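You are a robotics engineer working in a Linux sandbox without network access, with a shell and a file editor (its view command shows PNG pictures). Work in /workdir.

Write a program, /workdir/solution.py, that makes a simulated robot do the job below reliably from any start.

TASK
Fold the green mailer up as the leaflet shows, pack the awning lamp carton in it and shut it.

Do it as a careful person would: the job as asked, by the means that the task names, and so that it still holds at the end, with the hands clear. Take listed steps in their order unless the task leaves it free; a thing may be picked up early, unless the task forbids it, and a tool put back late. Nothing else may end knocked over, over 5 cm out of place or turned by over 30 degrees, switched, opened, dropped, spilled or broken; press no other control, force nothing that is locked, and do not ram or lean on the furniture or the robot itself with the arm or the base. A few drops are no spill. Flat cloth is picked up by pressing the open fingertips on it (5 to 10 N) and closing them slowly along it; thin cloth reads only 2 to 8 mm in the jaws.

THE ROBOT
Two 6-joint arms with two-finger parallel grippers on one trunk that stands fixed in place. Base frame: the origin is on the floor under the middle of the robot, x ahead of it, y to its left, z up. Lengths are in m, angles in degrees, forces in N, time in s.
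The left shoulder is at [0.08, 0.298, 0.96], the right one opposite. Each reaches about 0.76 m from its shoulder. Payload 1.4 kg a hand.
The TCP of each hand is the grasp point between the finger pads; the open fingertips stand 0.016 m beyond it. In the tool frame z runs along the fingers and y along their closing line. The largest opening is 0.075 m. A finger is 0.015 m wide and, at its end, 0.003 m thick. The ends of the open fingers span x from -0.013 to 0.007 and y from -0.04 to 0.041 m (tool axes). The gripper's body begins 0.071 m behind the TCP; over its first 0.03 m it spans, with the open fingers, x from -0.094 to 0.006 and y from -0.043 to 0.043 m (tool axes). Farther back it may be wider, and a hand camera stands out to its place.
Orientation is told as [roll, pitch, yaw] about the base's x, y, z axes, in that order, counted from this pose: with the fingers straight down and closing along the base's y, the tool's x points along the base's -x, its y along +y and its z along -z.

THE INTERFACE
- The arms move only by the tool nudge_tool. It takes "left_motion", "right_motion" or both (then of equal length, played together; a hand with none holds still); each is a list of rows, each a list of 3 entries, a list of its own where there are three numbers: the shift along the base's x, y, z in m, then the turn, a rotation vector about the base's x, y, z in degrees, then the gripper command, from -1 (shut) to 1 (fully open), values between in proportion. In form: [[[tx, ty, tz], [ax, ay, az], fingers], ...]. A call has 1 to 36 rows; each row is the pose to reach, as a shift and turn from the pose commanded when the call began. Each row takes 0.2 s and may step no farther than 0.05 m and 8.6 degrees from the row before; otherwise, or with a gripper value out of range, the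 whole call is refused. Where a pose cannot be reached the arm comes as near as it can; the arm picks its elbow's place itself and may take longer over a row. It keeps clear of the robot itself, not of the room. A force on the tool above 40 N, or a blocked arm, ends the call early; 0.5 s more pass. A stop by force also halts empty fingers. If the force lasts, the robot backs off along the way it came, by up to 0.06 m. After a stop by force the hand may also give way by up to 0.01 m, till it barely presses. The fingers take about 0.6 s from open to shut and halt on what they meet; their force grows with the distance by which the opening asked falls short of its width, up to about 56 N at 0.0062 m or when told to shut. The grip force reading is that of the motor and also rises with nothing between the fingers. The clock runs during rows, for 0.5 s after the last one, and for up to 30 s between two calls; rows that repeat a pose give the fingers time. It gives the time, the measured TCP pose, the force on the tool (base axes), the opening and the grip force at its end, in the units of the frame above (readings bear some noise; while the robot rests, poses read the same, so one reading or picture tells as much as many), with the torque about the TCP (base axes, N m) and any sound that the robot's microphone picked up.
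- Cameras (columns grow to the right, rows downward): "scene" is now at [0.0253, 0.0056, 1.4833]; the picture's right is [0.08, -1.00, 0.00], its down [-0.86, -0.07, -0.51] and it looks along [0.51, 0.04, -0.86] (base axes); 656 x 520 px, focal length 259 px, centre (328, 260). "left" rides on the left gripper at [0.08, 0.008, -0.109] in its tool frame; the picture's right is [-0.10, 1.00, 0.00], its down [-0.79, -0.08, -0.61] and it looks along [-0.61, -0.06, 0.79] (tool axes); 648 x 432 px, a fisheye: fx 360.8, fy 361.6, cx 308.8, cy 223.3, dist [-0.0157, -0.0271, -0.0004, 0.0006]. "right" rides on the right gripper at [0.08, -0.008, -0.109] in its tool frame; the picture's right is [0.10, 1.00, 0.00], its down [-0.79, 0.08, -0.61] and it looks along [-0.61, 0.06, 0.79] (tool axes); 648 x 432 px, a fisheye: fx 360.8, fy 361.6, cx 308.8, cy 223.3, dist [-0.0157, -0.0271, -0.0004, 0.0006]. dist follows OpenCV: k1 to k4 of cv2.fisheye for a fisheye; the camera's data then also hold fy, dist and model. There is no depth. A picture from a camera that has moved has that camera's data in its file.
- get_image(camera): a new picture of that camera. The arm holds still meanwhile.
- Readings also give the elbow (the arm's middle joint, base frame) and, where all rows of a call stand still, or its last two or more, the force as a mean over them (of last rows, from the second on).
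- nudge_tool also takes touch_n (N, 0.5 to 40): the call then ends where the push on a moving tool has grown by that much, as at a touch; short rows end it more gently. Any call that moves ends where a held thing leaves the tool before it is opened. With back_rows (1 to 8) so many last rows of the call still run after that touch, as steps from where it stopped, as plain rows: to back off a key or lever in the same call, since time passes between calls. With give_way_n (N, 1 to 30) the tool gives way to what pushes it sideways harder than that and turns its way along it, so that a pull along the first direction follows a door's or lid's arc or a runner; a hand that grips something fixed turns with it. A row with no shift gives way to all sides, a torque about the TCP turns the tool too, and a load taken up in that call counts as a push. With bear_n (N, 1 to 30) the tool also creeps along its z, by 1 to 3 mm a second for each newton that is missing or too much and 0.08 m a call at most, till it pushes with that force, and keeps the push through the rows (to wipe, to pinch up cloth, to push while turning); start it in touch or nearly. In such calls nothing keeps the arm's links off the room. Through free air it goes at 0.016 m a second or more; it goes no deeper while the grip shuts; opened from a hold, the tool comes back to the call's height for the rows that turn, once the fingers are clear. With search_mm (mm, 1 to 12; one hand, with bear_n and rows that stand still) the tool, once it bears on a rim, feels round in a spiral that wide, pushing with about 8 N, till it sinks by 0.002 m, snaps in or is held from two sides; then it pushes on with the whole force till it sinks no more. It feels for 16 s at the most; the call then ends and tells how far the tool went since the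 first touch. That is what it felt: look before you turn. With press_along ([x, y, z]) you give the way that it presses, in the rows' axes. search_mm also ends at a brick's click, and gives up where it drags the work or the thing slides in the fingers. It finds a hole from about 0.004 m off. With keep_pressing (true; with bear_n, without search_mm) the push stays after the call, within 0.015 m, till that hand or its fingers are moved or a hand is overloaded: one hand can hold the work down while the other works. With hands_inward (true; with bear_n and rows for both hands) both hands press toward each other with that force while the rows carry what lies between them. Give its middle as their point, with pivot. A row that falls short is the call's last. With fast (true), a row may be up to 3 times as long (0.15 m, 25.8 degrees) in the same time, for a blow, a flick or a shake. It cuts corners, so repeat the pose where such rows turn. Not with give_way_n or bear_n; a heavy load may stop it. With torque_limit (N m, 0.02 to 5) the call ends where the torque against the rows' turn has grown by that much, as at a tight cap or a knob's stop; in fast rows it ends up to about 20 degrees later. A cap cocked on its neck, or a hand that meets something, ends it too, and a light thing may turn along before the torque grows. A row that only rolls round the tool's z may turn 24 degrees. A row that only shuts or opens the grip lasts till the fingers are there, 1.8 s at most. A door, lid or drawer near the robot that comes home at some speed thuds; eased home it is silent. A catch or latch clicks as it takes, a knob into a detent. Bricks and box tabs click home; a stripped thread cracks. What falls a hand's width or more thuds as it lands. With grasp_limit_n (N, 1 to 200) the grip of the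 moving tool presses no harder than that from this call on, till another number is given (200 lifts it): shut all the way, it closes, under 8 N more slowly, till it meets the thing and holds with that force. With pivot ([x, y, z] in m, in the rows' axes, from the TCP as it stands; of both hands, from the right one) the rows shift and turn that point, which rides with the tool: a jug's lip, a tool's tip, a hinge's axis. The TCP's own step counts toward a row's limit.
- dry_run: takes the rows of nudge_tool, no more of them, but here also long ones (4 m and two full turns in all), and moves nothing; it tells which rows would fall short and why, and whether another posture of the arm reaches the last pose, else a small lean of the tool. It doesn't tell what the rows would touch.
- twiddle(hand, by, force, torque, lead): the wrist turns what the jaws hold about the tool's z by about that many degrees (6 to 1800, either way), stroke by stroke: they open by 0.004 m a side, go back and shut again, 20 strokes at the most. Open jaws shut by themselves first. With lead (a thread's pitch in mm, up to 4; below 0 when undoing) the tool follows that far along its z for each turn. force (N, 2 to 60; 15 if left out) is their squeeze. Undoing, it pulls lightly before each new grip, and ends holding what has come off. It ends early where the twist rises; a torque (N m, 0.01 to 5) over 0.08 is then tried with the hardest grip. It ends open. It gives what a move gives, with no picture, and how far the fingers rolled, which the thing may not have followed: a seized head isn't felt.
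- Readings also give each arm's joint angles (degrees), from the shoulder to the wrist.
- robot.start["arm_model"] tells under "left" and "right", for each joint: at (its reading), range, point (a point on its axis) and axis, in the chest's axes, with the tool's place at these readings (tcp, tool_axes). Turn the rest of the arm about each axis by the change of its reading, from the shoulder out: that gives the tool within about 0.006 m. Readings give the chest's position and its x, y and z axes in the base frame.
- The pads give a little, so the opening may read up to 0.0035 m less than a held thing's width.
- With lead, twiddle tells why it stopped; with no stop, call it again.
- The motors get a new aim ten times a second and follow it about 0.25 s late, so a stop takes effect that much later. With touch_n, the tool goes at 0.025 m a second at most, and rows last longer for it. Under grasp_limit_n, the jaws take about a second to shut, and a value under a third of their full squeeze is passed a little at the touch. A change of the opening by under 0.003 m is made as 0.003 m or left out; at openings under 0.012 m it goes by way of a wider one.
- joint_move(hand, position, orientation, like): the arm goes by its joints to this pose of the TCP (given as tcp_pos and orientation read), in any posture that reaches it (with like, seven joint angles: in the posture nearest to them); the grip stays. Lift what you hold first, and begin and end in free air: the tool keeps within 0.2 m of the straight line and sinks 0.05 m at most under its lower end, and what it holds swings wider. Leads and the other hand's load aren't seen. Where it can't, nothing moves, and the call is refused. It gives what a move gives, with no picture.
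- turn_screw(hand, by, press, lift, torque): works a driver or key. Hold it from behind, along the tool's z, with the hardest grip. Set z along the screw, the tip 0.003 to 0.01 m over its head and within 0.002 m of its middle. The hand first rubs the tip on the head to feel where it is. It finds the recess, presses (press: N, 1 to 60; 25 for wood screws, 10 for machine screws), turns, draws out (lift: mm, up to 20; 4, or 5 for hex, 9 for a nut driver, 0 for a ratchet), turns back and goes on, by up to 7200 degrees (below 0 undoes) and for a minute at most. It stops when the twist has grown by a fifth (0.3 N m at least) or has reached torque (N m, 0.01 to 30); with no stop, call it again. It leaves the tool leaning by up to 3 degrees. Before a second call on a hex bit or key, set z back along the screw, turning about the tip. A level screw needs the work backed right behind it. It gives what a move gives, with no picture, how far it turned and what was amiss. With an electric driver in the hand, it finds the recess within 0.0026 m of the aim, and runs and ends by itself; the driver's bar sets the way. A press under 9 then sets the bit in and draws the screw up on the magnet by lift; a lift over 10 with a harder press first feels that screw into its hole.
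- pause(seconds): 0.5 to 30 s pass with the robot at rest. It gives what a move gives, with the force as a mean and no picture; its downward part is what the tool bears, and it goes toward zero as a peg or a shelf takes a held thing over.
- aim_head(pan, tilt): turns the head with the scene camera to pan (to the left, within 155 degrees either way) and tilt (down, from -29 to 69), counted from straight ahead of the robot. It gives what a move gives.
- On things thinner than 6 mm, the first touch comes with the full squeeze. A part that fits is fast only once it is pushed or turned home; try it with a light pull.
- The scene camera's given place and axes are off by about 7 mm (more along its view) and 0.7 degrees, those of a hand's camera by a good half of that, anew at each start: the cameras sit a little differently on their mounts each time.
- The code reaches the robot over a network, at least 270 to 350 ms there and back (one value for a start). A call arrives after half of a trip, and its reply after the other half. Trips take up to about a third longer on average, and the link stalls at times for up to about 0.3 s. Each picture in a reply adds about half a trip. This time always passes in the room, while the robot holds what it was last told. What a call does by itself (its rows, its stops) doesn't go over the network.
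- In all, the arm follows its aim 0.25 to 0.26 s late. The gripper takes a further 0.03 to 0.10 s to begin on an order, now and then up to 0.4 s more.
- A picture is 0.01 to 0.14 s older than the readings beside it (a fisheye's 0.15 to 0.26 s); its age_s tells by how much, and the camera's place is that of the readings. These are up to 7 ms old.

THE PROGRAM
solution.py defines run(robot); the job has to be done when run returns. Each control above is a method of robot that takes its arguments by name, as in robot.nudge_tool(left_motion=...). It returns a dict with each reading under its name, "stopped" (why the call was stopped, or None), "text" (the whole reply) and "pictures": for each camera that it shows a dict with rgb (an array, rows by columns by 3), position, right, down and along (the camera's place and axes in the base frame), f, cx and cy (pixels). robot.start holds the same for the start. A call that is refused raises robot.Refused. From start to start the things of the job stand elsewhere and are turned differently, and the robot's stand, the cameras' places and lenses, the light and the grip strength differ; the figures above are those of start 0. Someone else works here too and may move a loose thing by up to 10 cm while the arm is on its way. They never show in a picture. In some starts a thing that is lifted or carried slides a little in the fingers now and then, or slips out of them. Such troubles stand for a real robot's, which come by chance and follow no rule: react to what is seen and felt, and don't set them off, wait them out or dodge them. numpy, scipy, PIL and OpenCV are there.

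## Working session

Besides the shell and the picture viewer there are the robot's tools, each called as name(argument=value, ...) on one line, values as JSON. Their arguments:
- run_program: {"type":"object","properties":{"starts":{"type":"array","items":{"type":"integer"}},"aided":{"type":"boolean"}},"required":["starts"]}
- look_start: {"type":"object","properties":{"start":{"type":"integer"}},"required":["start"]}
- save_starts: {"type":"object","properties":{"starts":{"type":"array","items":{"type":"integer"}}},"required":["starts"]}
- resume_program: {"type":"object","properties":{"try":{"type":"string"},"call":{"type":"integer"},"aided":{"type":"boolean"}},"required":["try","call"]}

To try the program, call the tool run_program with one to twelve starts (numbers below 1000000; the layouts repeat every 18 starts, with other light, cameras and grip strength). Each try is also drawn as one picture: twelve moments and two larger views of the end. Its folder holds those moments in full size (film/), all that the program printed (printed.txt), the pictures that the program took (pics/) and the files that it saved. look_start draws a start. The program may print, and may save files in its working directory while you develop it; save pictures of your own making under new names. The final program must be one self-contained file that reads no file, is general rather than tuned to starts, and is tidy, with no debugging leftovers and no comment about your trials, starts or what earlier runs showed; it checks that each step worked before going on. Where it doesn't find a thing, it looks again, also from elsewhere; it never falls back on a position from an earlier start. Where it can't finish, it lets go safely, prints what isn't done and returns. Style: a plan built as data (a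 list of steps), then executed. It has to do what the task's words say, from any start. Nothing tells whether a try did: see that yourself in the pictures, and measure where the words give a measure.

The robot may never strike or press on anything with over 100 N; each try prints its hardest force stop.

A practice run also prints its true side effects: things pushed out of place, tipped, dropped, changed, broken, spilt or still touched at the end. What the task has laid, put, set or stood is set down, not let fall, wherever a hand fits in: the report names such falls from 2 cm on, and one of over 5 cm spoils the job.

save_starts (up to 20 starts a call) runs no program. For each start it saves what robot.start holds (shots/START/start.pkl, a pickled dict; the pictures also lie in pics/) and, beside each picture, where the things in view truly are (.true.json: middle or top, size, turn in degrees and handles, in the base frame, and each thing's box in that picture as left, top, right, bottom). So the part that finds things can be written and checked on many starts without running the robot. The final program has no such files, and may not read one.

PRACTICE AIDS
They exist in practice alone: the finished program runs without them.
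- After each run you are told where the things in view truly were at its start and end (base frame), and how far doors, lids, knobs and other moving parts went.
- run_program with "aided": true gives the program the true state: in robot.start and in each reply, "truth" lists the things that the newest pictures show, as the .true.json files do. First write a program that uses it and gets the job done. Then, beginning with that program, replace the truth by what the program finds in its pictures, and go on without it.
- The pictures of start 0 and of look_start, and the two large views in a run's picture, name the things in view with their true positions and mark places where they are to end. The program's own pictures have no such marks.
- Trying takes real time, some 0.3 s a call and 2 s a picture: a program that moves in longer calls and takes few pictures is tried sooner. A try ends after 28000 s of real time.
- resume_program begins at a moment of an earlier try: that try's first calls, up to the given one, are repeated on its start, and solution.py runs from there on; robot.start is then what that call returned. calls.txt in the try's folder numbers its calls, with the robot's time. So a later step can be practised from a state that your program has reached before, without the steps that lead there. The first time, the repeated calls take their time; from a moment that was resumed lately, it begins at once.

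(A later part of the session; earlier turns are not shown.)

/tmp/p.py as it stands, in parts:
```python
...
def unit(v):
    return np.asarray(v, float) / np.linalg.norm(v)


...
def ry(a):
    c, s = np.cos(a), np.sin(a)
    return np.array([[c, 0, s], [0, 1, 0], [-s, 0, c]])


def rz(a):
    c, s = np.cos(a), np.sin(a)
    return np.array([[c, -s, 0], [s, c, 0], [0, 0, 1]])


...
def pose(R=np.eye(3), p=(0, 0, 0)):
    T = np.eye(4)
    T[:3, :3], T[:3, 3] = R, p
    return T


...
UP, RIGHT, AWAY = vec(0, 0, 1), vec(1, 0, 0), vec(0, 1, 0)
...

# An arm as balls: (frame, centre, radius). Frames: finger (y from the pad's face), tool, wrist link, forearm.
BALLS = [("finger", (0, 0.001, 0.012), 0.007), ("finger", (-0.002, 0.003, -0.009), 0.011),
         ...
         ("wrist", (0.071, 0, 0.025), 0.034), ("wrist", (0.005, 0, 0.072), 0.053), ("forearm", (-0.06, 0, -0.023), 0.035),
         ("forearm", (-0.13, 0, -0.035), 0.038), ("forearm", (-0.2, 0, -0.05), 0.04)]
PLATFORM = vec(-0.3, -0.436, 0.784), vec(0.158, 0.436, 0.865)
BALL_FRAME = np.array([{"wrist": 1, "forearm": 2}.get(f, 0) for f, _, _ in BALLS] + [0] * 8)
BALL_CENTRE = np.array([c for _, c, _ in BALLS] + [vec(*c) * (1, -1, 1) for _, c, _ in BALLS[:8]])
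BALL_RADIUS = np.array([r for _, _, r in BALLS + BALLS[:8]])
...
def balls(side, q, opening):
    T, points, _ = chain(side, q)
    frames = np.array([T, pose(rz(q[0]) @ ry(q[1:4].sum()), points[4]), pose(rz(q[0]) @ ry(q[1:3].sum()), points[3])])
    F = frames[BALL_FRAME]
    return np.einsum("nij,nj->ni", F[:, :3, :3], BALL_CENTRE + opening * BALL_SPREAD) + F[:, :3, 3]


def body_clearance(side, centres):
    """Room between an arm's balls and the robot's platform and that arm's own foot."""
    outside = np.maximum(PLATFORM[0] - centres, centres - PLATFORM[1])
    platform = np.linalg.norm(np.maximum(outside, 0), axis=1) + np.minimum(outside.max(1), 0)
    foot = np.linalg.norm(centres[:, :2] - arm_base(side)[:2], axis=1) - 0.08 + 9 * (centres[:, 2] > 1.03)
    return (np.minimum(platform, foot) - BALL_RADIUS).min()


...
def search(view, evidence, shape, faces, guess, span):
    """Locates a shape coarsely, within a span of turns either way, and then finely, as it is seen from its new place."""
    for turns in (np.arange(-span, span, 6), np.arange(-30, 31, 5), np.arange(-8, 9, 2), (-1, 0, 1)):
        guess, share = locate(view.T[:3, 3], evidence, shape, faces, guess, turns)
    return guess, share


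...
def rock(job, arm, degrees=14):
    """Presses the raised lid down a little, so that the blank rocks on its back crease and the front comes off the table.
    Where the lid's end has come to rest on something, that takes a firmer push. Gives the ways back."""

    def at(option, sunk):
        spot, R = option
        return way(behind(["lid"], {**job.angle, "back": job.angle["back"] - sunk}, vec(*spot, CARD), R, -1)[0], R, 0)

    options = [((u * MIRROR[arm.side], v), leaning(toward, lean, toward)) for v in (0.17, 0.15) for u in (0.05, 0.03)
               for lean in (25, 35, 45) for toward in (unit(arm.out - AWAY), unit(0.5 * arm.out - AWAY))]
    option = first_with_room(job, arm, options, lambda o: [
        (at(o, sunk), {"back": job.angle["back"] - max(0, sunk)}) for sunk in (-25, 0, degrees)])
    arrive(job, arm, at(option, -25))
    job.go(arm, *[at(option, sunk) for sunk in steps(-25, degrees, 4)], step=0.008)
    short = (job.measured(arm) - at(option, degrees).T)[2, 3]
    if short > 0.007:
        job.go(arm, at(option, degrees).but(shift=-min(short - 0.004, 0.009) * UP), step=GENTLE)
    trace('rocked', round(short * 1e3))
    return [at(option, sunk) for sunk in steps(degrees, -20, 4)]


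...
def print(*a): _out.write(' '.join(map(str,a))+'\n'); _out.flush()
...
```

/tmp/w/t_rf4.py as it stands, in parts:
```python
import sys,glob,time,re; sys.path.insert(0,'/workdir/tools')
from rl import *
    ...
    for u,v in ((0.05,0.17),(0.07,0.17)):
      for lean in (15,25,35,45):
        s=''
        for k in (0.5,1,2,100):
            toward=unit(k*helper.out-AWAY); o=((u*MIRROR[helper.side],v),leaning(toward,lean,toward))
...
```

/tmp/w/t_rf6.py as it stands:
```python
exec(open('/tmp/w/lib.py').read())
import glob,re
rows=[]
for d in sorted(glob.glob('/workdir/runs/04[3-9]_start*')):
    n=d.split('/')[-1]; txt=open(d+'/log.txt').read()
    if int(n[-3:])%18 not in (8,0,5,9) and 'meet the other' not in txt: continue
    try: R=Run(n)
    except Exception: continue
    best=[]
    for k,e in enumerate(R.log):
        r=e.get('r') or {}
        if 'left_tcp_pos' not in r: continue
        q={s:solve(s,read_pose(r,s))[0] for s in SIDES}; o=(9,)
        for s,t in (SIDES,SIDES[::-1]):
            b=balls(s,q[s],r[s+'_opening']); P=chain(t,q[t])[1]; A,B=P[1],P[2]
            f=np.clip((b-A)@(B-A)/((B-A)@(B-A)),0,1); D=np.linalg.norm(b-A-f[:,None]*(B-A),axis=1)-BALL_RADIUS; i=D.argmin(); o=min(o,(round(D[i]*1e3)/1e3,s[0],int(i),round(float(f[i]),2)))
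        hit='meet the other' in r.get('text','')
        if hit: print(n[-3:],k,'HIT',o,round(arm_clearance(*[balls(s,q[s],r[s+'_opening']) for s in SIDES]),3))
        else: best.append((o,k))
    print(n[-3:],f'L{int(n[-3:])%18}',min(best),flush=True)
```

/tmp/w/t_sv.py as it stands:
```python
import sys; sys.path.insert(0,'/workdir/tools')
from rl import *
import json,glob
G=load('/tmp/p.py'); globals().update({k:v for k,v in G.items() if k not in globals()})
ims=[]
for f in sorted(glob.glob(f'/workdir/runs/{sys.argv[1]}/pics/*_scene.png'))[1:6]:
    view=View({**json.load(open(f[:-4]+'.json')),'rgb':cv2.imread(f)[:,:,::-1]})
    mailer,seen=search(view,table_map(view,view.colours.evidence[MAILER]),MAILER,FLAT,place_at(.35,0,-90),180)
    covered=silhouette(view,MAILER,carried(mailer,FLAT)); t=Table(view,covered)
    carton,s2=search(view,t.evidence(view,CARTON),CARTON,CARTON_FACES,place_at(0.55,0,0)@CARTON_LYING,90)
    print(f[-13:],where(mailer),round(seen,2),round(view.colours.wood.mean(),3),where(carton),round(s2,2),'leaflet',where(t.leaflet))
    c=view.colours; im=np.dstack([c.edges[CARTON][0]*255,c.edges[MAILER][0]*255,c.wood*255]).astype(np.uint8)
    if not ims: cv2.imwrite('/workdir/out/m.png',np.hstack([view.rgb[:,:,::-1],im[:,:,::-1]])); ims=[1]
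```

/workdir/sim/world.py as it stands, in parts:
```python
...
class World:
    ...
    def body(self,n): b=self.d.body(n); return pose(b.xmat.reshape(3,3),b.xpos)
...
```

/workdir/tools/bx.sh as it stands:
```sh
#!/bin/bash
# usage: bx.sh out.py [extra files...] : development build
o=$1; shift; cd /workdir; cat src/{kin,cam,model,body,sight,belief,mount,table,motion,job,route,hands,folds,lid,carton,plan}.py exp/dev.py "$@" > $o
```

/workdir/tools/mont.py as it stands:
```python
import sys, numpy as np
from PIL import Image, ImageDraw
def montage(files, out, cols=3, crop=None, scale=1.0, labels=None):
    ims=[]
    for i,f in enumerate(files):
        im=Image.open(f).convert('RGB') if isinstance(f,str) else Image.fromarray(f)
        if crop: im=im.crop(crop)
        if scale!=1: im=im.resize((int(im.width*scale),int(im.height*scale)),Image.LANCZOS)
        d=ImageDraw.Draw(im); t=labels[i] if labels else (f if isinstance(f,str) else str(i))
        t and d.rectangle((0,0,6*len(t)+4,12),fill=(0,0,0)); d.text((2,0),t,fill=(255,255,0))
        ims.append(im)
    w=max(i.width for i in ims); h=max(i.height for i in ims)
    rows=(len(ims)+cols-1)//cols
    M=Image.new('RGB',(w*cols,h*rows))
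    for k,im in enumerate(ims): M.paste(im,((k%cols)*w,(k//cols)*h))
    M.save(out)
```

```bash
cd /workdir; sed -i 's/for k,e in enumerate(R.log):/for k,e in R.log.items():/' /tmp/w/t_rf6.py; timeout 300 python3 /tmp/w/t_rf6.py
```

```text
126 L0 ((0.085, 'r', 18, 0.56), 180)
131 L5 ((0.076, 'r', 18, 0.43), 189)
134 L8 ((0.08, 'r', 18, 0.54), 191)
135 L9 ((0.067, 'r', 18, 0.45), 178)
138 212 HIT (0.054, 'r', 18, 0.73) 0.031
138 L12 ((0.029, 'r', 19, 0.47), 190)
144 L0 ((0.085, 'r', 18, 0.57), 177)
149 L5 ((0.095, 'r', 18, 0.51), 186)
158 490 HIT (0.041, 'r', 20, 0.6) 0.047
158 491 HIT (0.04, 'r', 20, 0.6) 0.047
158 493 HIT (0.045, 'r', 20, 0.61) 0.045
158 532 HIT (0.075, 'r', 18, 0.49) 0.022
158 533 HIT (0.075, 'r', 18, 0.49) 0.022
158 541 HIT (0.047, 'r', 18, 0.86) 0.006
158 542 HIT (0.052, 'r', 18, 0.93) 0.001
158 543 HIT (0.053, 'r', 18, 0.93) 0.002
158 547 HIT (0.044, 'r', 18, 0.8) 0.01
158 552 HIT (0.04, 'r', 18, 0.76) 0.009
158 557 HIT (0.037, 'r', 18, 0.73) 0.01
158 561 HIT (0.104, 'r', 19, 0.3) 0.033
158 562 HIT (0.103, 'r', 19, 0.3) 0.033
158 566 HIT (0.104, 'r', 19, 0.31) 0.032
158 568 HIT (0.102, 'r', 19, 0.33) 0.031
158 569 HIT (0.102, 'r', 19, 0.33) 0.03
158 L14 ((0.034, 'r', 18, 0.7), 436)
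160 482 HIT (0.043, 'r', 4, 0.16) 0.14
160 538 HIT (0.075, 'r', 19, 1.0) 0.012
160 539 HIT (0.075, 'r', 19, 1.0) 0.012
160 540 HIT (0.075, 'r', 19, 1.0) 0.012
160 541 HIT (0.075, 'r', 19, 1.0) 0.012
160 542 HIT (0.075, 'r', 19, 1.0) 0.012
160 543 HIT (0.075, 'r', 19, 1.0) 0.012
160 544 HIT (0.075, 'r', 19, 1.0) 0.012
160 545 HIT (0.075, 'r', 19, 1.0) 0.012
160 546 HIT (0.075, 'r', 19, 1.0) 0.012
160 547 HIT (0.075, 'r', 19, 1.0) 0.012
160 548 HIT (0.075, 'r', 19, 1.0) 0.012
160 552 HIT (0.074, 'r', 19, 1.0) 0.011
160 599 HIT (0.05, 'r', 18, 0.89) 0.041
160 600 HIT (0.05, 'r', 18, 0.89) 0.041
160 601 HIT (0.05, 'r', 18, 0.89) 0.041
160 L16 ((0.045, 'r', 4, 0.16), 483)
170 L8 ((0.049, 'r', 18, 0.54), 180)
171 L9 ((0.067, 'r', 18, 0.44), 178)
180 L0 ((0.082, 'r', 18, 0.56), 180)
185 L5 ((0.046, 'r', 18, 0.41), 191)
188 L8 ((0.071, 'r', 18, 0.52), 211)
189 L9 ((0.068, 'r', 18, 0.49), 178)Traceback (most recent call last):
  File "/tmp/w/t_rf6.py", line 6, in <module>
    if int(n[-3:])%18 not in (8,0,5,9) and 'meet the other' not in txt: continue
       ~~~^^^^^^^^
ValueError: invalid literal for int() with base 10: 'rt0'
```

```bash
cd /workdir; sed -i "s|04\[3-9\]_start\*|04[89]_start???|" /tmp/w/t_rf6.py; sed -i "s/not in (8,0,5,9) and/not in range(18) and/" /tmp/w/t_rf6.py; timeout 300 python3 /tmp/w/t_rf6.py | tr '\n' ';'; echo; grep -n "arm_clearance\|body_clearance" src/*.py | cut -c1-220
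```

```text
199 L1 ((0.098, 'l', 18, 0.71), 182);200 L2 ((0.074, 'r', 18, 0.49), 199);202 L4 ((0.064, 'r', 18, 0.48), 190);203 L5 ((0.079, 'r', 18, 0.84), 214);204 L6 ((0.116, 'r', 18, 0.51), 192);206 L8 ((0.055, 'r', 18, 0.55), 181);207 L9 ((0.086, 'r', 18, 0.47), 178);208 L10 ((0.069, 'r', 18, 0.48), 191);209 L11 ((0.071, 'r', 18, 0.52), 194);211 L13 ((0.083, 'r', 18, 0.55), 178);212 L14 ((0.095, 'r', 18, 0.51), 180);214 L16 ((0.095, 'r', 18, 0.49), 178);216 L0 ((0.06, 'r', 18, 0.57), 182);217 L1 ((0.076, 'l', 18, 0.55), 182);218 L2 ((0.077, 'r', 18, 0.47), 226);220 L4 ((0.069, 'r', 18, 0.53), 178);221 L5 ((0.063, 'r', 18, 0.49), 193);223 L7 ((0.075, 'r', 18, 0.49), 178);224 214 HIT (0.028, 'r', 18, 0.55) 0.075;224 215 HIT (0.028, 'r', 18, 0.55) 0.075;224 216 HIT (0.028, 'r', 18, 0.55) 0.075;224 217 HIT (0.03, 'r', 18, 0.55) 0.077;224 239 HIT (0.029, 'r', 18, 0.45) 0.091;224 240 HIT (0.029, 'r', 18, 0.45) 0.091;224 241 HIT (0.029, 'r', 18, 0.45) 0.092;224 242 HIT (0.029, 'r', 18, 0.45) 0.092;224 245 HIT (0.03, 'r', 18, 0.45) 0.092;224 L8 ((0.029, 'r', 18, 0.46), 236);227 L11 ((0.649, 'r', 23, 0.76), 1);229 L13 ((0.083, 'r', 18, 0.57), 179);230 L14 ((0.07, 'r', 18, 0.52), 185);231 L15 ((0.066, 'r', 18, 0.49), 178);233 L17 ((0.05, 'r', 18, 0.47), 195);
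src/body.py:29:def body_clearance(side, centres):
src/body.py:37:def arm_clearance(a, b):
src/carton.py:24:        yield from (body_clearance(arm.side, balls(arm.side, q, w.opening)) - 0.014 for q in postures_of(job, arm, w))
src/motion.py:100:        here, there = (body_clearance(self.side, balls(self.side, q, goal.opening)) for q in (self.joints, solve(self.side, goal.T)[0] - self.offset))
src/route.py:18:             body_clearance(arm.side, as_told), (centres[:, 2] - radius - TABLE).min(),
src/route.py:19:             *[arm_clearance(a, balls(other.side, b, (partner or other).opening)) for a, b in zip((centres, as_told), theirs)]]
```

```bash
cd /workdir; grep -n "balls(\|BALL_" src/*.py | grep -v "^src/body.py" | cut -c1-200; python3 - <<'E'
import sys; sys.path.insert(0,'/workdir/tools'); from ed import sub
sub('src/body.py',
("Frames: finger (y from the pad's face), tool, wrist link, forearm.","Frames: finger (y from the pad's face), tool, wrist link, forearm, upper arm."),
('''("forearm", (-0.2, 0, -0.05), 0.04)]''','''("forearm", (-0.2, 0, -0.05), 0.04),
         *[("upper", (0, 0, z), 0.032) for z in (0.09, 0.13, 0.17, 0.21)]]'''),
('{"wrist": 1, "forearm": 2}','{"wrist": 1, "forearm": 2, "upper": 3}'),
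('''pose(rz(q[0]) @ ry(q[1:3].sum()), points[3])])''','''pose(rz(q[0]) @ ry(q[1:3].sum()), points[3]),
                       pose(rz(q[0]) @ ry(q[1]), points[1])])'''),
("return (np.minimum(platform, foot) - BALL_RADIUS).min()","return (np.minimum(platform, foot) - BALL_RADIUS)[BALL_FRAME < 3].min()"))
sub('src/folds.py',("for toward in (unit(arm.out - AWAY), unit(0.5 * arm.out - AWAY))]","for toward in (unit(k * arm.out - AWAY) for k in (1, 0.5, 2))]"))
E
tools/bx.sh /tmp/p.py; sed -i 's/for lean in (15,25,35,45)/for lean in (25,35,45)/; s/for k in (0.5,1,2,100)/for k in (1,0.5,2)/' /tmp/w/t_rf4.py; python3 /tmp/w/t_rf4.py /tmp/p.py; python3 /tmp/w/t_rf2.py /tmp/p.py 049_start224 2>&1 | head -13
```

```text
src/carton.py:24:        yield from (body_clearance(arm.side, balls(arm.side, q, w.opening)) - 0.014 for q in postures_of(job, arm, w))
src/motion.py:100:        here, there = (body_clearance(self.side, balls(self.side, q, goal.opening)) for q in (self.joints, solve(self.side, goal.T)[0] - self.offset))
src/route.py:13:    centres, as_told = balls(arm.side, q, w.opening), balls(arm.side, told, w.opening)
src/route.py:15:    radius = BALL_RADIUS - (0 if whole else WORKING)
src/route.py:19:             *[arm_clearance(a, balls(other.side, b, (partner or other).opening)) for a, b in zip((centres, as_told), theirs)]]
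src/route.py:21:        found.append((job.table.from_leaflet(centres) - BALL_RADIUS).min())
049_start224 170 box 419,207,-84 z [-47.  33. -82.]
   0.05 0.17 25    37 mailer   39 mailer   33 elbow 
   0.05 0.17 35    30 mailer   22 mailer   33 mailer
   0.05 0.17 45    22 mailer   13 mailer   31 mailer
   0.07 0.17 25    37 mailer   39 mailer   33 elbow 
   0.07 0.17 35    37 mailer   26 mailer   33 mailer
   0.07 0.17 45    29 mailer   20 mailer   22 mailer
049_start224 204 box 422,214,-87 z [-47.  33. -82.]
   0.05 0.17 25    36 elbow    39 mailer   28 elbow 
   0.05 0.17 35    29 mailer   21 mailer   34 mailer
   0.05 0.17 45    22 mailer   13 mailer   31 mailer
   0.07 0.17 25    36 elbow    39 mailer   28 elbow 
   0.07 0.17 35    37 mailer   25 mailer   34 mailer
   0.07 0.17 45    29 mailer   20 mailer   21 mailer
049_start224 229 box 427,234,-92 z [-47.  33. -82.]
   0.05 0.17 25    15 armT     14 armT     16 armT  
   0.05 0.17 35    24 armT     18 mailer   24 armT  
   0.05 0.17 45    20 mailer   13 mailer   30 mailer
   0.07 0.17 25    20 armT     19 armT     18 elbow 
   0.07 0.17 35    28 armT     22 mailer   27 elbow 
   0.07 0.17 45    28 mailer   19 mailer   19 mailer
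049_start216 0 box 419,166,-88 z [-26.  36. -90.]
   0.05 0.17 25    34 armT     34 armT     29 elbow 
   0.05 0.17 35    37 mailer   24 mailer   33 mailer
   0.05 0.17 45    31 mailer   16 mailer   25 mailer
   0.07 0.17 25    37 elbow    38 mailer   30 elbow 
   0.07 0.17 35    35 mailer   33 mailer   33 mailer
   0.07 0.17 45    21 mailer   27 mailer   22 mailer
049_start229 0 box 417,166,-89 z [-34.  35. -87.]
   0.05 0.17 25    37 elbow    38 mailer   30 elbow 
   0.05 0.17 35    37 mailer   25 mailer   33 mailer
   0.05 0.17 45    30 mailer   15 mailer   27 mailer
   0.07 0.17 25    37 elbow    38 mailer   30 elbow 
   0.07 0.17 35    37 mailer   32 mailer   33 mailer
   0.07 0.17 45    22 mailer   26 mailer   22 mailer
049_start217 0 box 427,-154,-87 z [ 34.  46. -82.]
   0.05 0.17 25    29 elbow    34 elbow    20 elbow 
   0.05 0.17 35    37 mailer   27 mailer   32 elbow 
   0.05 0.17 45    33 mailer   16 mailer   27 mailer
   0.07 0.17 25    29 elbow    34 elbow    20 elbow 
   0.07 0.17 35    37 mailer   35 mailer   31 elbow 
   0.07 0.17 45    22 mailer   28 mailer   24 mailer
049_start224 box 419,207,-84 carton 655,-196,44
 lean 29 u 3 sl 0 post 0 way 10 (-7, 'body', [76, 46, 5, -89, 14, -33])
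 lean 29 u 3 sl 1 post 0 way 10 (-4, 'body', [74, 42, 15, -102, 9, -36])
 lean 29 u 3 sl 2 post 0 way 10 (-7, 'body', [76, 49, -3, -80, 17, -31])
 lean 29 u 0 sl 0 post 0 way 10 (-11, 'body', [77, 51, -6, -83, 15, -31])
 lean 29 u 0 sl 1 post 0 way 10 (-4, 'body', [76, 47, 6, -97, 10, -34])
 lean 29 u 0 sl 2 post 0 way 10 (-12, 'body', [78, 55, -14, -74, 18, -29])
 lean 22 u 3 sl 0 post 4 way 10 (5, 'body', [73, 47, 0, -82, 8, -31])
 lean 22 u 3 sl 1 post 4 way 10 (10, 'body', [72, 42, 11, -95, 2, -34])
 lean 22 u 3 sl 2 post 4 way 10 (3, 'body', [74, 50, -7, -73, 11, -30])
 lean 22 u 0 sl 0 post 0 way 10 (2, 'body', [75, 52, -10, -76, 8, -30])
 lean 22 u 0 sl 1 post 0 way 5 (3, 'mailer', [57, 53, 8, -114, -14, -47])
 lean 22 u 0 sl 2 post 0 way 11 (-6, 'armT', [76, 52, -21, -60, 11, -28])
```

```bash
cd /workdir; for r in 043_start134 046_start170 047_start188 048_start206 049_start224 049_start216 049_start221 047_start185 049_start229 049_start230 049_start218 049_start223 048_start208; do f=$(ls runs/*_${r#*_}/log.txt | tail -1); echo "$r L$(( ${r##*start} % 18 ))"; grep -m2 "^  rocked\|^  under" $f | cut -c1-130; done
```

```text
043_start134 L8
  rocked [191] 400s @409,226,-83 tilt(10, 18) l[-27,169,53]w0 r[53,-144,48]w0 LO=4 lid=9 flap=7
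  under [192] 404s @415,227,-83 tilt(7, 8) l[-27,167,54]w0 r[56,-123,0]w0 
046_start170 L8
  rocked [180] 365s @408,224,-82 tilt(8, 14) l[-29,170,56]w0 r[16,-141,48]w0 lid=9 flap=7
  under [181] 369s @414,226,-82 tilt(6, 6) l[-28,169,56]w0 r[21,-122,0]w0 
047_start188 L8
  rocked [180] 362s @409,223,-82 tilt(8, 12) l[-27,168,54]w0 r[43,-144,46]w0 lid=8 flap=6
  under [181] 365s @414,224,-82 tilt(5, 6) l[-26,168,54]w0 r[49,-124,0]w0 back=31
048_start206 L8
  rocked 11 [181] 354s @407,222,-87 tilt(13, 18) l[-26,169,51]w0 r[43,-137,48]w0 lid=10 flap=7
  under [182] 358s @410,224,-88 tilt(10, 12) l[-27,169,50]w0 r[51,-120,0]w0 back=32
049_start224 L8
  rocked 14 [181] 348s @408,230,-85 tilt(14, 24) l[-29,170,49]w0 r[29,-138,48]w0 back=31 LO=5 lid=12 flap=9
  under [182] 351s @414,230,-84 tilt(10, 16) l[-27,169,49]w0 r[30,-124,0]w0 
049_start216 L0
  rocked 4 [182] 355s @406,184,-86 tilt(12, 14) l[-22,176,46]w0 r[14,-137,47]w0 back=35
  under [183] 358s @409,183,-86 tilt(9, 12) l[-24,174,46]w0 r[15,-113,3]w0 
049_start221 L5
  rocked 8 [194] 379s @415,178,-91 tilt(9, 10) l[-44,155,57]w0 r[16,-148,44]w0 back=38 lid=3
  under [195] 382s @418,178,-91 tilt(6, 6) l[-44,156,57]w0 r[12,-125,5]w0 back=36
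047_start185 L5
  rocked [191] 382s @419,178,-91 tilt(7, 8) l[-42,160,58]w0 r[17,-148,48]w0 lid=6 flap=5
  under [192] 386s @424,179,-92 tilt(3, 4) l[-44,159,58]w0 r[19,-126,4]w0 back=32
049_start229 L13
  rocked 4 [179] 354s @425,172,-88 tilt(12, 14) l[-41,153,46]w0 r[36,-153,48]w0 
  under [180] 358s @427,171,-88 tilt(8, 10) l[-42,153,48]w0 r[32,-131,4]w0 back=32
049_start230 L14
  rocked 9 [186] 351s @407,170,-88 tilt(11, 12) l[-44,170,54]w0 r[8,-132,47]w0 back=37 lid=6 flap=4
  under [187] 354s @406,171,-89 tilt(8, 10) l[-45,172,53]w0 r[6,-112,5]w0 back=34
049_start218 L2
  rocked 5 [226] 437s @412,151,-92 tilt(11, 12) l[-61,156,47]w0 r[1,-147,45]w0 
  under [227] 441s @418,151,-92 tilt(9, 10) l[-62,152,48]w0 r[-2,-124,6]w0 back=34
049_start223 L7
  rocked 3 [178] 353s @420,156,-90 tilt(12, 14) l[-62,155,43]w0 r[-4,-150,47]w0 
  under [179] 356s @425,156,-89 tilt(11, 12) l[-59,152,44]w0 r[-9,-126,4]w0 
048_start208 L10
  rocked 10 [192] 381s @432,208,-85 tilt(10, 12) l[-50,153,58]w0 r[6,-147,46]w0 back=39 lid=5 flap=4
  under [193] 384s @432,208,-85 tilt(11, 12) l[-50,154,58]w0 r[3,-118,7]w0 
```

```bash
cd /workdir; cat tools/final.sh; cat src/head.py; tools/final.sh /tmp/final.py; wc /tmp/final.py; (python3 sim/run.py /tmp/final.py 8 > /tmp/f8.txt 2>&1 &) ; (python3 sim/run.py /tmp/final.py 11 > /tmp/f11.txt 2>&1 &); cat > /tmp/w/lint.py <<'E'
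import ast,sys,re
src=open(sys.argv[1]).read(); t=ast.parse(src)
loads={n.id for n in ast.walk(t) if isinstance(n,ast.Name) and isinstance(n.ctx,ast.Load)}; attrs={n.attr for n in ast.walk(t) if isinstance(n,ast.Attribute) and isinstance(n.ctx,ast.Load)}
import builtins
defined={n.id for n in ast.walk(t) if isinstance(n,ast.Name) and not isinstance(n.ctx,ast.Load)}|{n.name for n in ast.walk(t) if isinstance(n,(ast.FunctionDef,ast.ClassDef,ast.ExceptHandler))}|{n.arg for n in ast.walk(t) if isinstance(n,ast.arg)}|{(a.asname or a.name).split('.')[0] for n in ast.walk(t) if isinstance(n,(ast.Import,ast.ImportFrom)) for a in n.names}
print('undefined',loads-defined-set(dir(builtins)))
print('unused names',defined-loads-attrs-{'run','_',None,'__init__'})
print('attrs only stored',{n.attr for n in ast.walk(t) if isinstance(n,ast.Attribute) and isinstance(n.ctx,ast.Store)}-attrs)
for f in ast.walk(t):
    if isinstance(f,ast.FunctionDef):
        st={n.id for n in ast.walk(f) if isinstance(n,ast.Name) and isinstance(n.ctx,ast.Store)}|{a.arg for a in f.args.args}; ld={n.id for n in ast.walk(f) if isinstance(n,ast.Name) and isinstance(n.ctx,ast.Load)}
        if st-ld-{'_','self'}: print(f.name,st-ld-{'_','self'})
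print([l for l in src.split('\n') if re.search(r'trace|truth|open\(|imwrite|pickle|TODO|debug',l)])
print('long',sum(len(l)>160 for l in src.split('\n')), 'triple blanks',src.count('\n\n\n\n'))
print('\n'.join(l.strip() for l in src.split('\n') if '#' in l))
E
python3 /tmp/w/lint.py /tmp/final.py; head -30 /tmp/final.py
```

```text
#!/bin/bash
# the finished program -> $1
cd /workdir; cat src/{head,kin,cam,model,body,sight,belief,mount,table,motion,job,route,hands,folds,lid,carton,plan}.py | grep -v '^ *\(if .*: \)\?trace(' > $1
"""Folds the mailer up, packs the carton in it and shuts it."""
  2400  16006 123722 /tmp/final.py
undefined set()
unused names set()
attrs only stored set()
[]
long 2 triple blanks 0
# The mailer's frame: origin on the table under the middle of its floor, u to the right, v toward the lid, z up.
# An arm as balls: (frame, centre, radius). Frames: finger (y from the pad's face), tool, wrist link, forearm, upper arm.
# The places of the unknowns: the mailer's and the carton's poses, the error of the head's camera, each arm's steady
# joint errors and those that pass with its posture, and the crease angles.
# A finger's outline as its hand's camera sees it: (x, outward from the pad's face, z) in the tool frame.
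# A commanded pose and opening, and by how much the joints are commanded beyond where they are wanted.
# Where a flat panel is started: a point on its crease, the way to its end, and its length.
# How stiff the creases are, in N m for each radian.
# Points on the shut fingers, from their tip. The profile gives z, the x of their back, and their half thickness.
# The course of a roll: all three creases together, the outer wall, the hand's lean, its push inward and down,
# and how far from its crease the inner wall is touched.
# Grips across the carton's width, in its frame: the hand's lean along it, its place along it, and the camera's side.
# Where the hands work beside the blank, and where the table must bear it and the fingers.
"""Folds the mailer up, packs the carton in it and shuts it."""
import copy
import re
from collections import namedtuple

import cv2
import numpy as np
from scipy import ndimage
from scipy.spatial.transform import Rotation

SIDES = ("left", "right")
MIRROR = {"left": -1.0, "right": 1.0}
DOWN = np.diag([-1.0, 1.0, -1.0])
WRIST_TO_TCP = np.array([0.044, 0.0, 0.1663])
UPPER_ARM, FOREARM, FOREARM_BEND, WRIST_LINK = 0.264, np.hypot(0.245, 0.06), np.arctan2(0.06, 0.245), 0.074
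JOINT_LOW = np.radians([-148, -88, -88, -178, -88, -118])
JOINT_HIGH = np.radians([148, 118, 85, -2, 88, 118])


def vec(*values):
    return np.array(values, float)


def unit(v):
    return np.asarray(v, float) / np.linalg.norm(v)


def rx(a):
    c, s = np.cos(a), np.sin(a)
    return np.array([[1, 0, 0], [0, c, -s], [0, s, c]])
```

```bash
cd /workdir; cat exp/dev.py | head -120
```

```text
# ---- development wrapper
import sys,pickle,time,zlib,base64,traceback
np.set_printoptions(precision=4, suppress=True, linewidth=170)
_out=open('log.txt','w'); _print=print
def print(*a): _out.write(' '.join(map(str,a))+'\n'); _out.flush()
SIM=globals().get('SIM')
SHORT={'front wall':'front','back wall':'back','lid':'lid','tuck flap':'flap'}
for _s in SIDES:
    SHORT.update({_s+' front ear':_s+' front ear',_s+' back ear':_s+' back ear',_s+' outer wall':_s+' outer',_s+' wall top':_s+' top',_s+' inner wall':_s+' inner',_s+' lid wing':_s+' wing'})
ABBR={n:''.join(w[0] for w in n.split()).upper() if ' ' in n else n for n in PANELS}
class D:
    job=None; calls=0; box=None; carton=None; angles={}; tilt=(0,0); shown={}; log=[]; states={}; looks=[]; t=0; planned=None; plan=None; when={}; t0=time.time(); counts=[]; ctilt=0; stage=None
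def observe(r):
    D.t=r.get('time_s',D.t)
    for t in r.get('truth') or []:
        n=t['name'][13:]
        if t['name']=='green mailer': D.box=pose(rz(np.radians(t['yaw'])),[t['centre'][0],t['centre'][1],0.74]); D.tilt=(t['tilt'],round(t['centre'][2]*1e3-741.5))
        elif n in SHORT: D.angles[SHORT[n]]=t['now']; D.when[SHORT[n]]=D.calls
        elif 'carton' in t['name']: D.carton=pose(rz(np.radians(t['yaw'])),t['centre']); D.ctilt=t['tilt']
class Spy:
    def __init__(self,robot): self._r=robot; self.Refused=robot.Refused; self.start=robot.start; observe(robot.start)
    def __getattr__(self,name):
        def call(**kw):
            if D.t>globals().get('LIMIT',1500): raise KeyError('too long')
            r=getattr(self._r,name)(**kw); D.calls+=1; observe(r)
            extra=[l for l in r['text'].split('\n') if l.strip() and not l.startswith(('left_','right_','chest','head','time_s','stops so far','left joints','right joints'))]
            if extra and not r.get('pictures'): print('   TEXT',D.calls,' '.join(extra).replace('out of reach, approached as far as the arm can','SHORT').replace('; the commanded pose is now the measured one','')[:230])
            if not SIM: D.log.append(dict(call=D.calls,name=name,kw=kw,r={k:v for k,v in r.items() if k!='pictures'},want={s:(a.want,a.offset,a.push) for s,a in D.job.arms.items()}))
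            return r
        return call
def mm(v): return str((np.asarray(v)*1e3).round().astype(int).tolist()).replace(' ','')
def where(T): return f'{T[0,3]*1e3:.0f},{T[1,3]*1e3:.0f},{bearing(T):.0f}'
def trace(tag,*more):
    job=D.job; B=job.box if D.box is None else D.box; angles=D.angles or job.angle
    def tip(a): return apply(inverse(B)@(SIM.body(a.side+'T') if SIM else a.measured()),vec(0,0,TIP))
    text=' '.join(map(str,(tag,*more)))
    if tag=='option' and any(f.name=='carton_move' for f in traceback.extract_stack()): return
    if tag in('option','travel spare','plan','aside','packing'): return print('     ',text)
    print(('' if tag=='==' else '  ')+f"{text} [{D.calls}] {D.t:.0f}s @{where(B)}"+(f' tilt{D.tilt}' if D.tilt[0] or abs(D.tilt[1])>1 else ''),
          '' if tag=='==' else ' '.join(f"{s[0]}{mm(tip(a))}w{a.opening*1e3:.0f}" for s,a in job.arms.items() if tip(a)[2]<0.12 or a.opening<0.07),
          ' '.join(f'{ABBR[k]}={v:.0f}' for k,v in angles.items() if abs(v-D.shown.get(k,0))>2.5))
    if SIM and SIM.P.get('contacts'): print('      ',' '.join(f'{a}|{b}:{f:.1f}' for (a,b),f in sorted(SIM.contacts().items(),key=lambda x:-x[1])[:12] if f>0.4 and 'carton' not in a).replace('left','L').replace('right','R'))
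    D.shown={k:v if abs(v-D.shown.get(k,0))>2.5 else D.shown.get(k,0) for k,v in angles.items()}
    if SIM and SIM.P.get('film'): SIM.film.append((text[:28],SIM.shot(**SIM.P.get('view',{}))))
    if not SIM and tag in globals().get('PICS',()): [job.robot.get_image(camera=c) for c in ('scene','left','right')]
def freeze(job):
    return pickle.dumps(dict(arms={s:vars(a) for s,a in job.arms.items()},belief=vars(job.belief),mounts=job.mounts,places=job.places,clicks=job.clicks,calls=D.calls))
def thaw(job,st):
    st=pickle.loads(st)
    for s,a in job.arms.items(): vars(a).update(st['arms'][s])
    vars(job.belief).update(st['belief']); job.mounts,job.places,job.clicks,D.calls=st['mounts'],st['places'],st['clicks'],st['calls']; job.recall()
_init,_look,_absorb,_do_step,_make_plan,_survey,_run,_find=Job.__init__,Job.look,Belief.absorb,do_step,make_plan,survey,run,Job.find_again
def init(self,robot): D.job=self; _init(self,robot)
def absorb(self,view): n=_absorb(self,view); D.counts.append(n); return n
def look(self,*arms):
    D.counts=[]; before=freeze(self); c0=D.calls
    if SIM and SIM.P.get('blind'):
        self.pause(0.2); b=self.belief; b.ranges={}; b.unbent={}; b.x[:3]=*D.box[:2,3],np.radians(bearing(D.box)); b.x[3:6]=*D.carton[:2,3],np.radians(bearing(D.carton))
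        for n,k in CREASE_AT.items():
            if n not in b.fixed: b.x[k]=np.radians(D.angles[n])
        for a in arms: b.x[JOINTS_AT[a.side][0]]=solve(a.side,pose(p=SIM.rng.normal(0,SIM.P.get('err',0),3))@SIM.body(a.side+'T'))[0]-a.joints
        self.recall(); return True
    ok=_look(self,*arms); text=''
    D.looks.append(dict(call=c0,before=before,after=freeze(self),sides=[a.side for a in arms],box=D.box,carton=D.carton,angles=dict(D.angles),when=dict(D.when)))
    if D.box is not None:
        E=inverse(D.box)@self.box; text=f'box{mm(E[:2,3])}{bearing(E):+.0f} '
        if self.belief.carton_on_table and D.carton is not None: E=inverse(inverse(D.box)@D.carton)@inverse(self.box)@self.carton; text+=f'carton{mm(E[:2,3])}{(bearing(E)+90)%180-90:+.0f} '
        if SIM: text+=' '.join(a.side[0]+mm(apply(inverse(self.box)@a.measured(),TIP*UP)-apply(inverse(D.box)@SIM.body(a.side+'T'),TIP*UP)) for a in arms)+' '
        text+=' '.join(f'{ABBR[n]}:{self.angle[n]:.0f}/{v:.0f}' for n,v in D.angles.items() if abs(self.angle[n]-v)>4 and D.when[n]>c0)
    else: text=f'@{where(self.box)}'
    print('    look',c0,''.join(a.side[0] for a in arms),str(D.counts).replace(' ',''),text,'' if ok else 'MOVED'); return ok
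Job.__init__,Job.look,Belief.absorb=init,look,absorb
def survey(job):
    if 'STATE' not in globals(): return _survey(job)
    S=pickle.loads(zlib.decompress(base64.b85decode(STATE))); job.table=Table.__new__(Table); vars(job.table).update(S['table']); thaw(job,S['planned']); D.resume=S
def make_plan(job):
    D.planned=freeze(job); D.plan=_make_plan(job); D.index={id(s):(i,k) for i,(_,st) in enumerate(D.plan) for k,s in enumerate(st)}; D.full=list(D.plan); D.skip=None
    if 'STATE' in globals():
        i,k=globals().get('AT') or D.resume['at']; thaw(job,D.resume['state']); D.skip=[id(s) for s in D.plan[i][1][:k]]; del D.plan[:i]
    if SIM and 'upto' in SIM.P: D.plan[:]=[s for s in D.plan if D.full.index(s)<SIM.P['upto']]
    return D.plan
def do_step(job,step):
    if D.skip and id(step)==D.skip[0]: return D.skip.pop(0)
    i=D.full.index(D.plan[0]); k=[id(s) for s in D.full[i][1]].index(id(step)); first=all(at!=(i,k) for at,_ in D.states.values()); D.states.setdefault(D.calls,((i,k),freeze(job)))
    if k==0 and first and i!=D.stage: print('STAGE',i,D.plan[0][0])
    if SIM and k==0 and i!=D.stage and SIM.P.get('frm')!=i: pickle.dump(dict(world=SIM.snapshot(),table=vars(job.table),planned=D.planned,state=freeze(job),at=(i,0)),open(f'/tmp/snap/{SIM.number}_{i}.pkl','wb'))
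    D.stage=i
    return _do_step(job,step)
_recover=recover
def recover(job):
    trace('RECOVER'); D.recovered=getattr(D,'recovered',0)+1
    if D.recovered>(SIM.P.get('recover',9) if SIM else globals().get('RECOVERIES',4)): raise KeyError('too many failures')
    _recover(job)
def run(robot):
    if 'STATE' in globals(): globals()['fit_mount']=lambda *a: None; robot.start['pictures']={s:None for s in SIDES}; _V=View; globals()['View']=lambda p,*a: p and _V(p,*a)
    try: _run(Spy(robot))
    except Exception: print(traceback.format_exc()[-900:])
    job=D.job; B=job.box if D.box is None else D.box
    if D.carton is not None: print('END',' '.join(f'{ABBR[k]}={v:.0f}' for k,v in D.angles.items() if 'ear' not in k and 'top' not in k),'carton',mm((inverse(B)@D.carton)[:3,3]),round(bearing(inverse(B)@D.carton)),f'{D.t:.0f}s')
    if not SIM: pickle.dump(dict(log=D.log,states=D.states,looks=D.looks,planned=D.planned,table=job.table and vars(job.table)),open('log.pkl','wb')); print('real',round(time.time()-D.t0),'cpu',round(time.process_time()))
    return job
def why(job,arm,w,placed):
    other=job.other(arm); q,told=postures_of(job,arm,w); c=balls(arm.side,q,w.opening); r=BALL_RADIUS-WORKING; P=apply(inverse(job.box),c)
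    near=min((float((MAILER.clearance({n:M},P)-r).min()),ABBR[n],int((MAILER.clearance({n:M},P)-r).argmin())) for n,M in placed.items())
    return dict(q=np.degrees(told).round().astype(int).tolist(),body=round(body_clearance(arm.side,balls(arm.side,told,w.opening))*1e3),arm=round(arm_clearance(c,balls(other.side,other.joints+other.offset,other.opening))*1e3),leaf=round((job.table.from_leaflet(c)-BALL_RADIUS).min()*1e3),card=(round(near[0]*1e3),*near[1:]))
```

```bash
cd /workdir; sleep 100; tail -n 5 /tmp/f8.txt /tmp/f11.txt; pgrep -fa sim/run.py; python3 /tmp/w/t_sv.py 049_start227 | head -2
```

```text
==> /tmp/f8.txt <==

==> /tmp/f11.txt <==
005_scene.png 290,60,-102 0.91 0.187 490,-110,-86 0.7 leaflet 620,170,-89
007_scene.png 290,60,-102 0.91 0.235 490,-110,-83 0.76 leaflet 620,165,-88
```

```bash
cd /workdir; for i in $(seq 50); do pgrep -f sim/run.py >/dev/null || break; sleep 6; done; tail -n 8 /tmp/f8.txt /tmp/f11.txt | cut -c1-250; pgrep -fa sim/run.py; tail -25 sim/run.py | cut -c1-220
```

```text
==> /tmp/f8.txt <==

==> /tmp/f11.txt <==
  shut [429] 850s @359,163,-109 l[21,-68,58]w75 r[23,81,52]w0 lid=91 flap=89
  home True -0.0056 [430] 851s @359,162,-109 l[21,-68,58]w75 r[24,111,113]w0 
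    look 434 lr [442,380,406] box[5,1]-1 l[1,2,-1] r[-2,0,0] lid:87/92 
    look 437 l [442,382,442,348] box[5,1]-1 l[1,2,-1]  
The mailer is folded, packed and shut.
END front=89 back=90 lid=92 flap=88 LO=90 LI=90 LW=98 RO=90 RI=90 RW=102 carton [2,-5,19] 0 902s

sim 815 real 363 {'k': 0.86, 'mu_f': 0.55, 'mu_c': 0.47, 'sett': 0.58}
"""usage: run.py prog.py start [k=v ...]"""
import sys,time,os
sys.path[:0]=['/workdir/sim','/workdir/tools']
from world import *
from mont import montage
def trial(prog,start,out=None,extra={},**par):
    W=World(start,**par); out=out or f'/tmp/sim{start}'; os.makedirs(out,exist_ok=True); src=open(prog).read(); os.chdir(out)
    if 'frm' in par:
        import zlib,base64; S=pickle.load(open(f"/tmp/snap/{start}_{par['frm']}.pkl",'rb')); W.restore(S['world']); extra={'STATE':base64.b85encode(zlib.compress(pickle.dumps(S),1))}
    W.number=start; G={'SIM':W,**extra}; exec(compile(src,prog,'exec'),G); W.job=G['run'](W); return W,G
if __name__=='__main__':
    par={k:(v if k in('st','arm') else eval(v)) for k,v in (a.split('=',1) for a in sys.argv[3:])}; t=time.time(); par.setdefault('film',1); par.setdefault('blind',0); keep=par.pop('keep',20)
    if 'st' in par: par['angles']=json.load(open('/workdir/sim/states.json'))[str(par.pop('st'))]
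    W,G=trial(os.path.abspath(sys.argv[1]),int(sys.argv[2]),**par)
    print(open('log.txt').read()); print('sim',round(W.d.time),'real',round(time.time()-t),{k:round(v,2) for k,v in W.P.items() if k in('k','mu_f','mu_c','sett')})
    if W.film: montage([f for _,f in W.film][-keep:],'/workdir/out/film.png',cols=4,labels=[l for l,_ in W.film][-keep:])
    if getattr(W,'cuts',None): montage(W.cuts[-35:],'/workdir/out/cut.png',cols=7,labels=['']*35)
```

```bash
cd /workdir; ls -l --time-style=full-iso /tmp/sim11/log.txt /tmp/sim8/log.txt 2>&1 | cut -c24-; for n in 11 8; do echo "== $n"; head -n 6 /tmp/f$n.txt | cut -c1-160; tail -n 1 /tmp/f$n.txt | cut -c1-160; done; pgrep -fa sim/run.py | cut -c1-20
```

```text
t 18334 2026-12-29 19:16:18.537041089 +0000 /tmp/sim11/log.txt
t  1027 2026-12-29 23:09:47.596411958 +0000 /tmp/sim8/log.txt
== 11
lock_wall: the right inner wall has not gone down
lock_wall: the right inner wall has not gone down
roll the far side wall in: lock_wall has not worked
lock_wall: the left hand was stopped
lock_wall: the left inner wall has not gone down
roll the near side wall in: lock_wall has not worked
sim 815 real 363 {'k': 0.86, 'mu_f': 0.55, 'mu_c': 0.47, 'sett': 0.58}
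== 8
stand_back: the left hand was stopped
stand_back: the left hand was stopped
roll the far side wall in: stand_back has not worked
stand_back: the left hand was stopped
stand_back: the left hand was stopped
roll the far side wall in: stand_back has not worked
sim 1020 real 445 {'k': 0.96, 'mu_f': 0.62, 'mu_c': 0.45, 'sett': 0.6}
```

```bash
cd /workdir; for n in 11 8; do echo "== $n"; awk '/^STAGE|^    look|^      plan|^== /{exit} {print}' /tmp/f$n.txt | cut -c1-200 | head -24; done; tools/bx.sh /tmp/p.py; (python3 sim/run.py /tmp/p.py 11 upto=10 recover=0 film=0 > /tmp/d11.txt 2>&1 &); (python3 sim/run.py /tmp/p.py 8 upto=9 recover=0 film=0 > /tmp/d8.txt 2>&1 &); diff -r src /tmp/w/src049 | grep -c '^[<>]'; grep -h '^ *\(if .*: \)\?trace(' src/*.py | grep -v "^ *trace('[a-z ]*')$" | cut -c1-170; grep -n "blind" sim/*.py | cut -c1-200
```

```text
== 11
lock_wall: the right inner wall has not gone down
lock_wall: the right inner wall has not gone down
roll the far side wall in: lock_wall has not worked
lock_wall: the left hand was stopped
lock_wall: the left inner wall has not gone down
roll the near side wall in: lock_wall has not worked
take_wall: the right hand has no room at its goal
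take_wall: the right hand has no room at its goal
roll the near side wall in: take_wall has not worked
take_wall: the right hand has no room at its goal
take_wall: the right hand has no room at its goal
roll the near side wall in: take_wall has not worked
Not done: roll the near side wall in; fold the near wing; fold the tuck flap and the far wing; pack the carton; shut the lid
== 8
stand_back: the left hand was stopped
stand_back: the left hand was stopped
roll the far side wall in: stand_back has not worked
stand_back: the left hand was stopped
stand_back: the left hand was stopped
roll the far side wall in: stand_back has not worked
The mailer is folded, packed and shut.
48
    trace('aside', round(free, 3), direction.round(2), round(length, 3))
        trace('packing', round(free, 3))
        trace('packed', round(share, 2), (1e3 * (inverse(job.box) @ found)[:2, 3]).round())
        trace('stage', round(x), 'short', round(short * 1e3), 'gain', round(gain, 2))
    trace('rocked', round(short * 1e3))
    trace('stands', np.round(option))
        trace('back set', round(wall, 1), round(job.angle["back"], 1))
        trace('seat', k)
    trace('caught', round(force, 1), tilt, slant)
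            trace('upright', round(short, 1), round((apply(job.measured(arm), TIP * UP) - before)[1] * 1e3, 1))
    trace('folded', option)
    trace('turned', option)
    trace('lowered', option, posture)
    trace('home', job.lid_home, round(job.measured(arm)[2, 3] - home.T[2, 3], 4))
            trace('BODY')
    trace('plan', near.side, packer.side, round(places[near.side][0], 1), [(*T[:2, 3].round(3).tolist(), round(bearing(T))) for T in job.places])
        trace('==', step.action.__name__, step.arm.side[0], *[a for a in step.arguments if isinstance(a, str)])
    if most < 0.003 < need: trace('option', len(options), round(most, 3))
    if ends[1][1] < -0.005: trace('travel spare', 'goal', round(ends[1][1], 3))
    if spare < -0.003: trace('travel spare', round(spare, 3), [round(float(f), 3) for _, f in ends])
        trace('renewed', not arm.adrift)
sim/run.py:12:    par={k:(v if k in('st','arm') else eval(v)) for k,v in (a.split('=',1) for a in sys.argv[3:])}; t=time.time(); par.setdefault('film',1); par.setdefault('blind',0); keep=par.pop('keep
```

```bash
cd /workdir; for i in $(seq 70); do pgrep -f sim/run.py >/dev/null || break; sleep 5; done; for n in 11 8; do echo "== $n"; grep "plan " /tmp/d$n.txt; awk '/^STAGE 8/{f=1} f' /tmp/d$n.txt | grep -v "^    look" | cut -c1-200 | head -34; done
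```

```text
== 11
      plan left right 0.5 [(0.295, 0.17, -90), (0.41, 0.17, -90)]
    while plan and do_stage(job, *plan[0]):
STAGE 8 roll the far side wall in
== stand_back l [288] 538s @402,175,-89  LBE=90 LO=37 LT=15 LI=26
  pinched [293] 547s @399,176,-89 l[-108,71,52]w2 r[54,-72,40]w2 LBE=85 LO=34
  stands [90. 84. 44.] [294] 555s @394,179,-88 l[-108,34,35]w2 r[56,-71,40]w2 back=91 LFE=91 LO=6 LI=24 RFE=87
== set_front r [294] 555s @394,179,-88  
  upright 5.6 3.4 [295] 556s @394,179,-88 l[-108,34,35]w2 r[56,-68,40]w2 front=87 lid=0
  upright 1.2 4.4 [296] 557s @394,180,-88 l[-108,34,35]w2 r[56,-68,40]w2 
  let go [297] 559s @392,178,-90 l[-107,34,35]w2 r[71,-65,118]w30 front=82 lid=-4
== lock_wall r [297] 559s @392,178,-90  
  back set 92.0 86.5 [301] 568s @389,174,-88 l[-109,32,34]w2 r[244,-10,88]w75 front=79 lid=-0 LO=13 LT=12 RBE=88
  back set 90.4 87.2 [304] 570s @420,163,-71 l[-119,34,32]w2 r[209,-108,88]w75 lid=-4 LBE=66 LO=1 LW=-6
  over [307] 576s @449,151,-58 l[-127,42,35]w2 r[29,-90,53]w50 back=88 LBE=52 LO=4 LW=-9
  half [308] 579s @471,152,-49 l[-133,44,33]w2 r[11,-112,24]w37 lid=-8 LBE=43 RI=16
  squeezed [310] 596s @488,157,-43 l[-142,40,29]w2 r[-5,-131,13]w0 flap=1 LBE=38 LW=-13 RT=-2 RI=12
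lock_wall: the right inner wall has not gone down
== lock_wall r [313] 599s @491,156,-48  lid=-1 LBE=42 LW=-2
  back set 83.3 89.3 [317] 606s @490,160,-49 tilt(1, 3) l[-152,19,22]w2 r[103,-167,111]w75 back=92 LBE=45 LO=1
  over [320] 612s @494,164,-49 tilt(2, 3) l[-152,19,23]w2 r[8,-126,52]w50 front=82 lid=-5 RO=43 RW=-4
  half [321] 614s @494,165,-49 tilt(2, 2) l[-152,19,23]w2 r[18,-129,23]w37 flap=4
  squeezed [323] 632s @494,165,-49 tilt(2, 2) l[-152,19,23]w2 r[23,-132,11]w0 
lock_wall: the right inner wall has not gone down
roll the far side wall in: lock_wall has not worked
  RECOVER [326] 634s @494,165,-49 tilt(2, 2) l[-152,19,23]w2 r[17,-141,79]w16 
")
    ~~~~~~^^^^^^^^^^^^^^^^^^^^^^^^^^^^^^^^^^^^^^^^^^^^^^^^^^^^^^^^^^^^^^^^^^^^^
  File "/tmp/p.py", line 1049, in expect
    raise Failed(otherwise)
Failed: lock_wall has not worked

During handling of the above exception, another exception occurred:

Traceback (most recent call last):
  File "/tmp/p.py", line 2542, in run
    try: _run(Spy(robot))
== 8
      plan left right 1.9 [(0.295, 0.21, -85), (0.41, 0.22, -85)]
    while plan and do_stage(job, *plan[0]):
STAGE 8 roll the far side wall in
== stand_back l [270] 507s @403,214,-85  LBE=93 LO=32 LT=21 LI=34
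  pinched [275] 516s @403,217,-86 l[-103,80,49]w2 r[37,-73,40]w2 back=31 RI=30
   TEXT 276 stopped in row 1 (left hand): 41 N, lag 0.004 front|R4:76 L back ear|L4:76 front|R1:48 L back ear|L1:39 front|R5:2 W[35.7  3.   4.9 -0.8  8.6  0.4]
stand_back: the left hand was stopped
== stand_back l [280] 522s @399,219,-85  LFE=95 LI=30 RFE=92 RT=16
      option 21 0.001
      travel spare goal -0.007
   TEXT 281 left hand SHORT: row 3 (row 3: left: out of reach [  7.  64. -56.  -2.  -2.  -5.]; short by 0.002 m and 0.4 degrees)
   TEXT 282 left hand SHORT: row 1 (row 1: left: out of reach [  7.  64. -55.  -1.  -2.  -5.]; short by 0.004 m and 1.0 degrees)
  renewed True [283] 526s @399,219,-84 l[-105,104,115]w36 r[38,-73,40]w2 
  pinched [287] 530s @400,221,-84 l[-106,82,50]w2 r[37,-72,40]w2 LT=18
   TEXT 288 stopped in row 7 (left hand): 38 N, lag 0.002 L back ear|L4:82 front|R4:70 front|R1:44 L back ear|L1:40 carton|table:1 W[32.8  4.1  3.5 -1.   8.3  0.2]
stand_back: the left hand was stopped
      option 4 -0.005
roll the far side wall in: stand_back has not worked
  RECOVER [292] 537s @408,225,-85 l[-106,62,119]w18 r[39,-73,40]w2 LBE=90
)
    ~~~~~~^^^^^^^^^^^^^^^^^^^^^^^^^^^^^^^^^^^^^^^^^^^^^^^^^^^^^^^^^^^^^^^^^^^^^
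  File "/tmp/p.py", line 1049, in expect
    raise Failed(otherwise)
Failed: stand_back has not worked

During handling of the above exception, another exception occurred:

Traceback (most recent call last):
  File "/tmp/p.py", line 2542, in run
    try: _run(Spy(robot))
         ~~~~^^^^^^^^^^^^
  File "/tmp/p.py", line 2436, in run
    while plan and do_stage(job, *plan[0]):
                   ~~~~~~~~^^^^^^^^^^^^^^^
  File "/tmp/p.py", line 2427, in do_stage
    recover(job)
```

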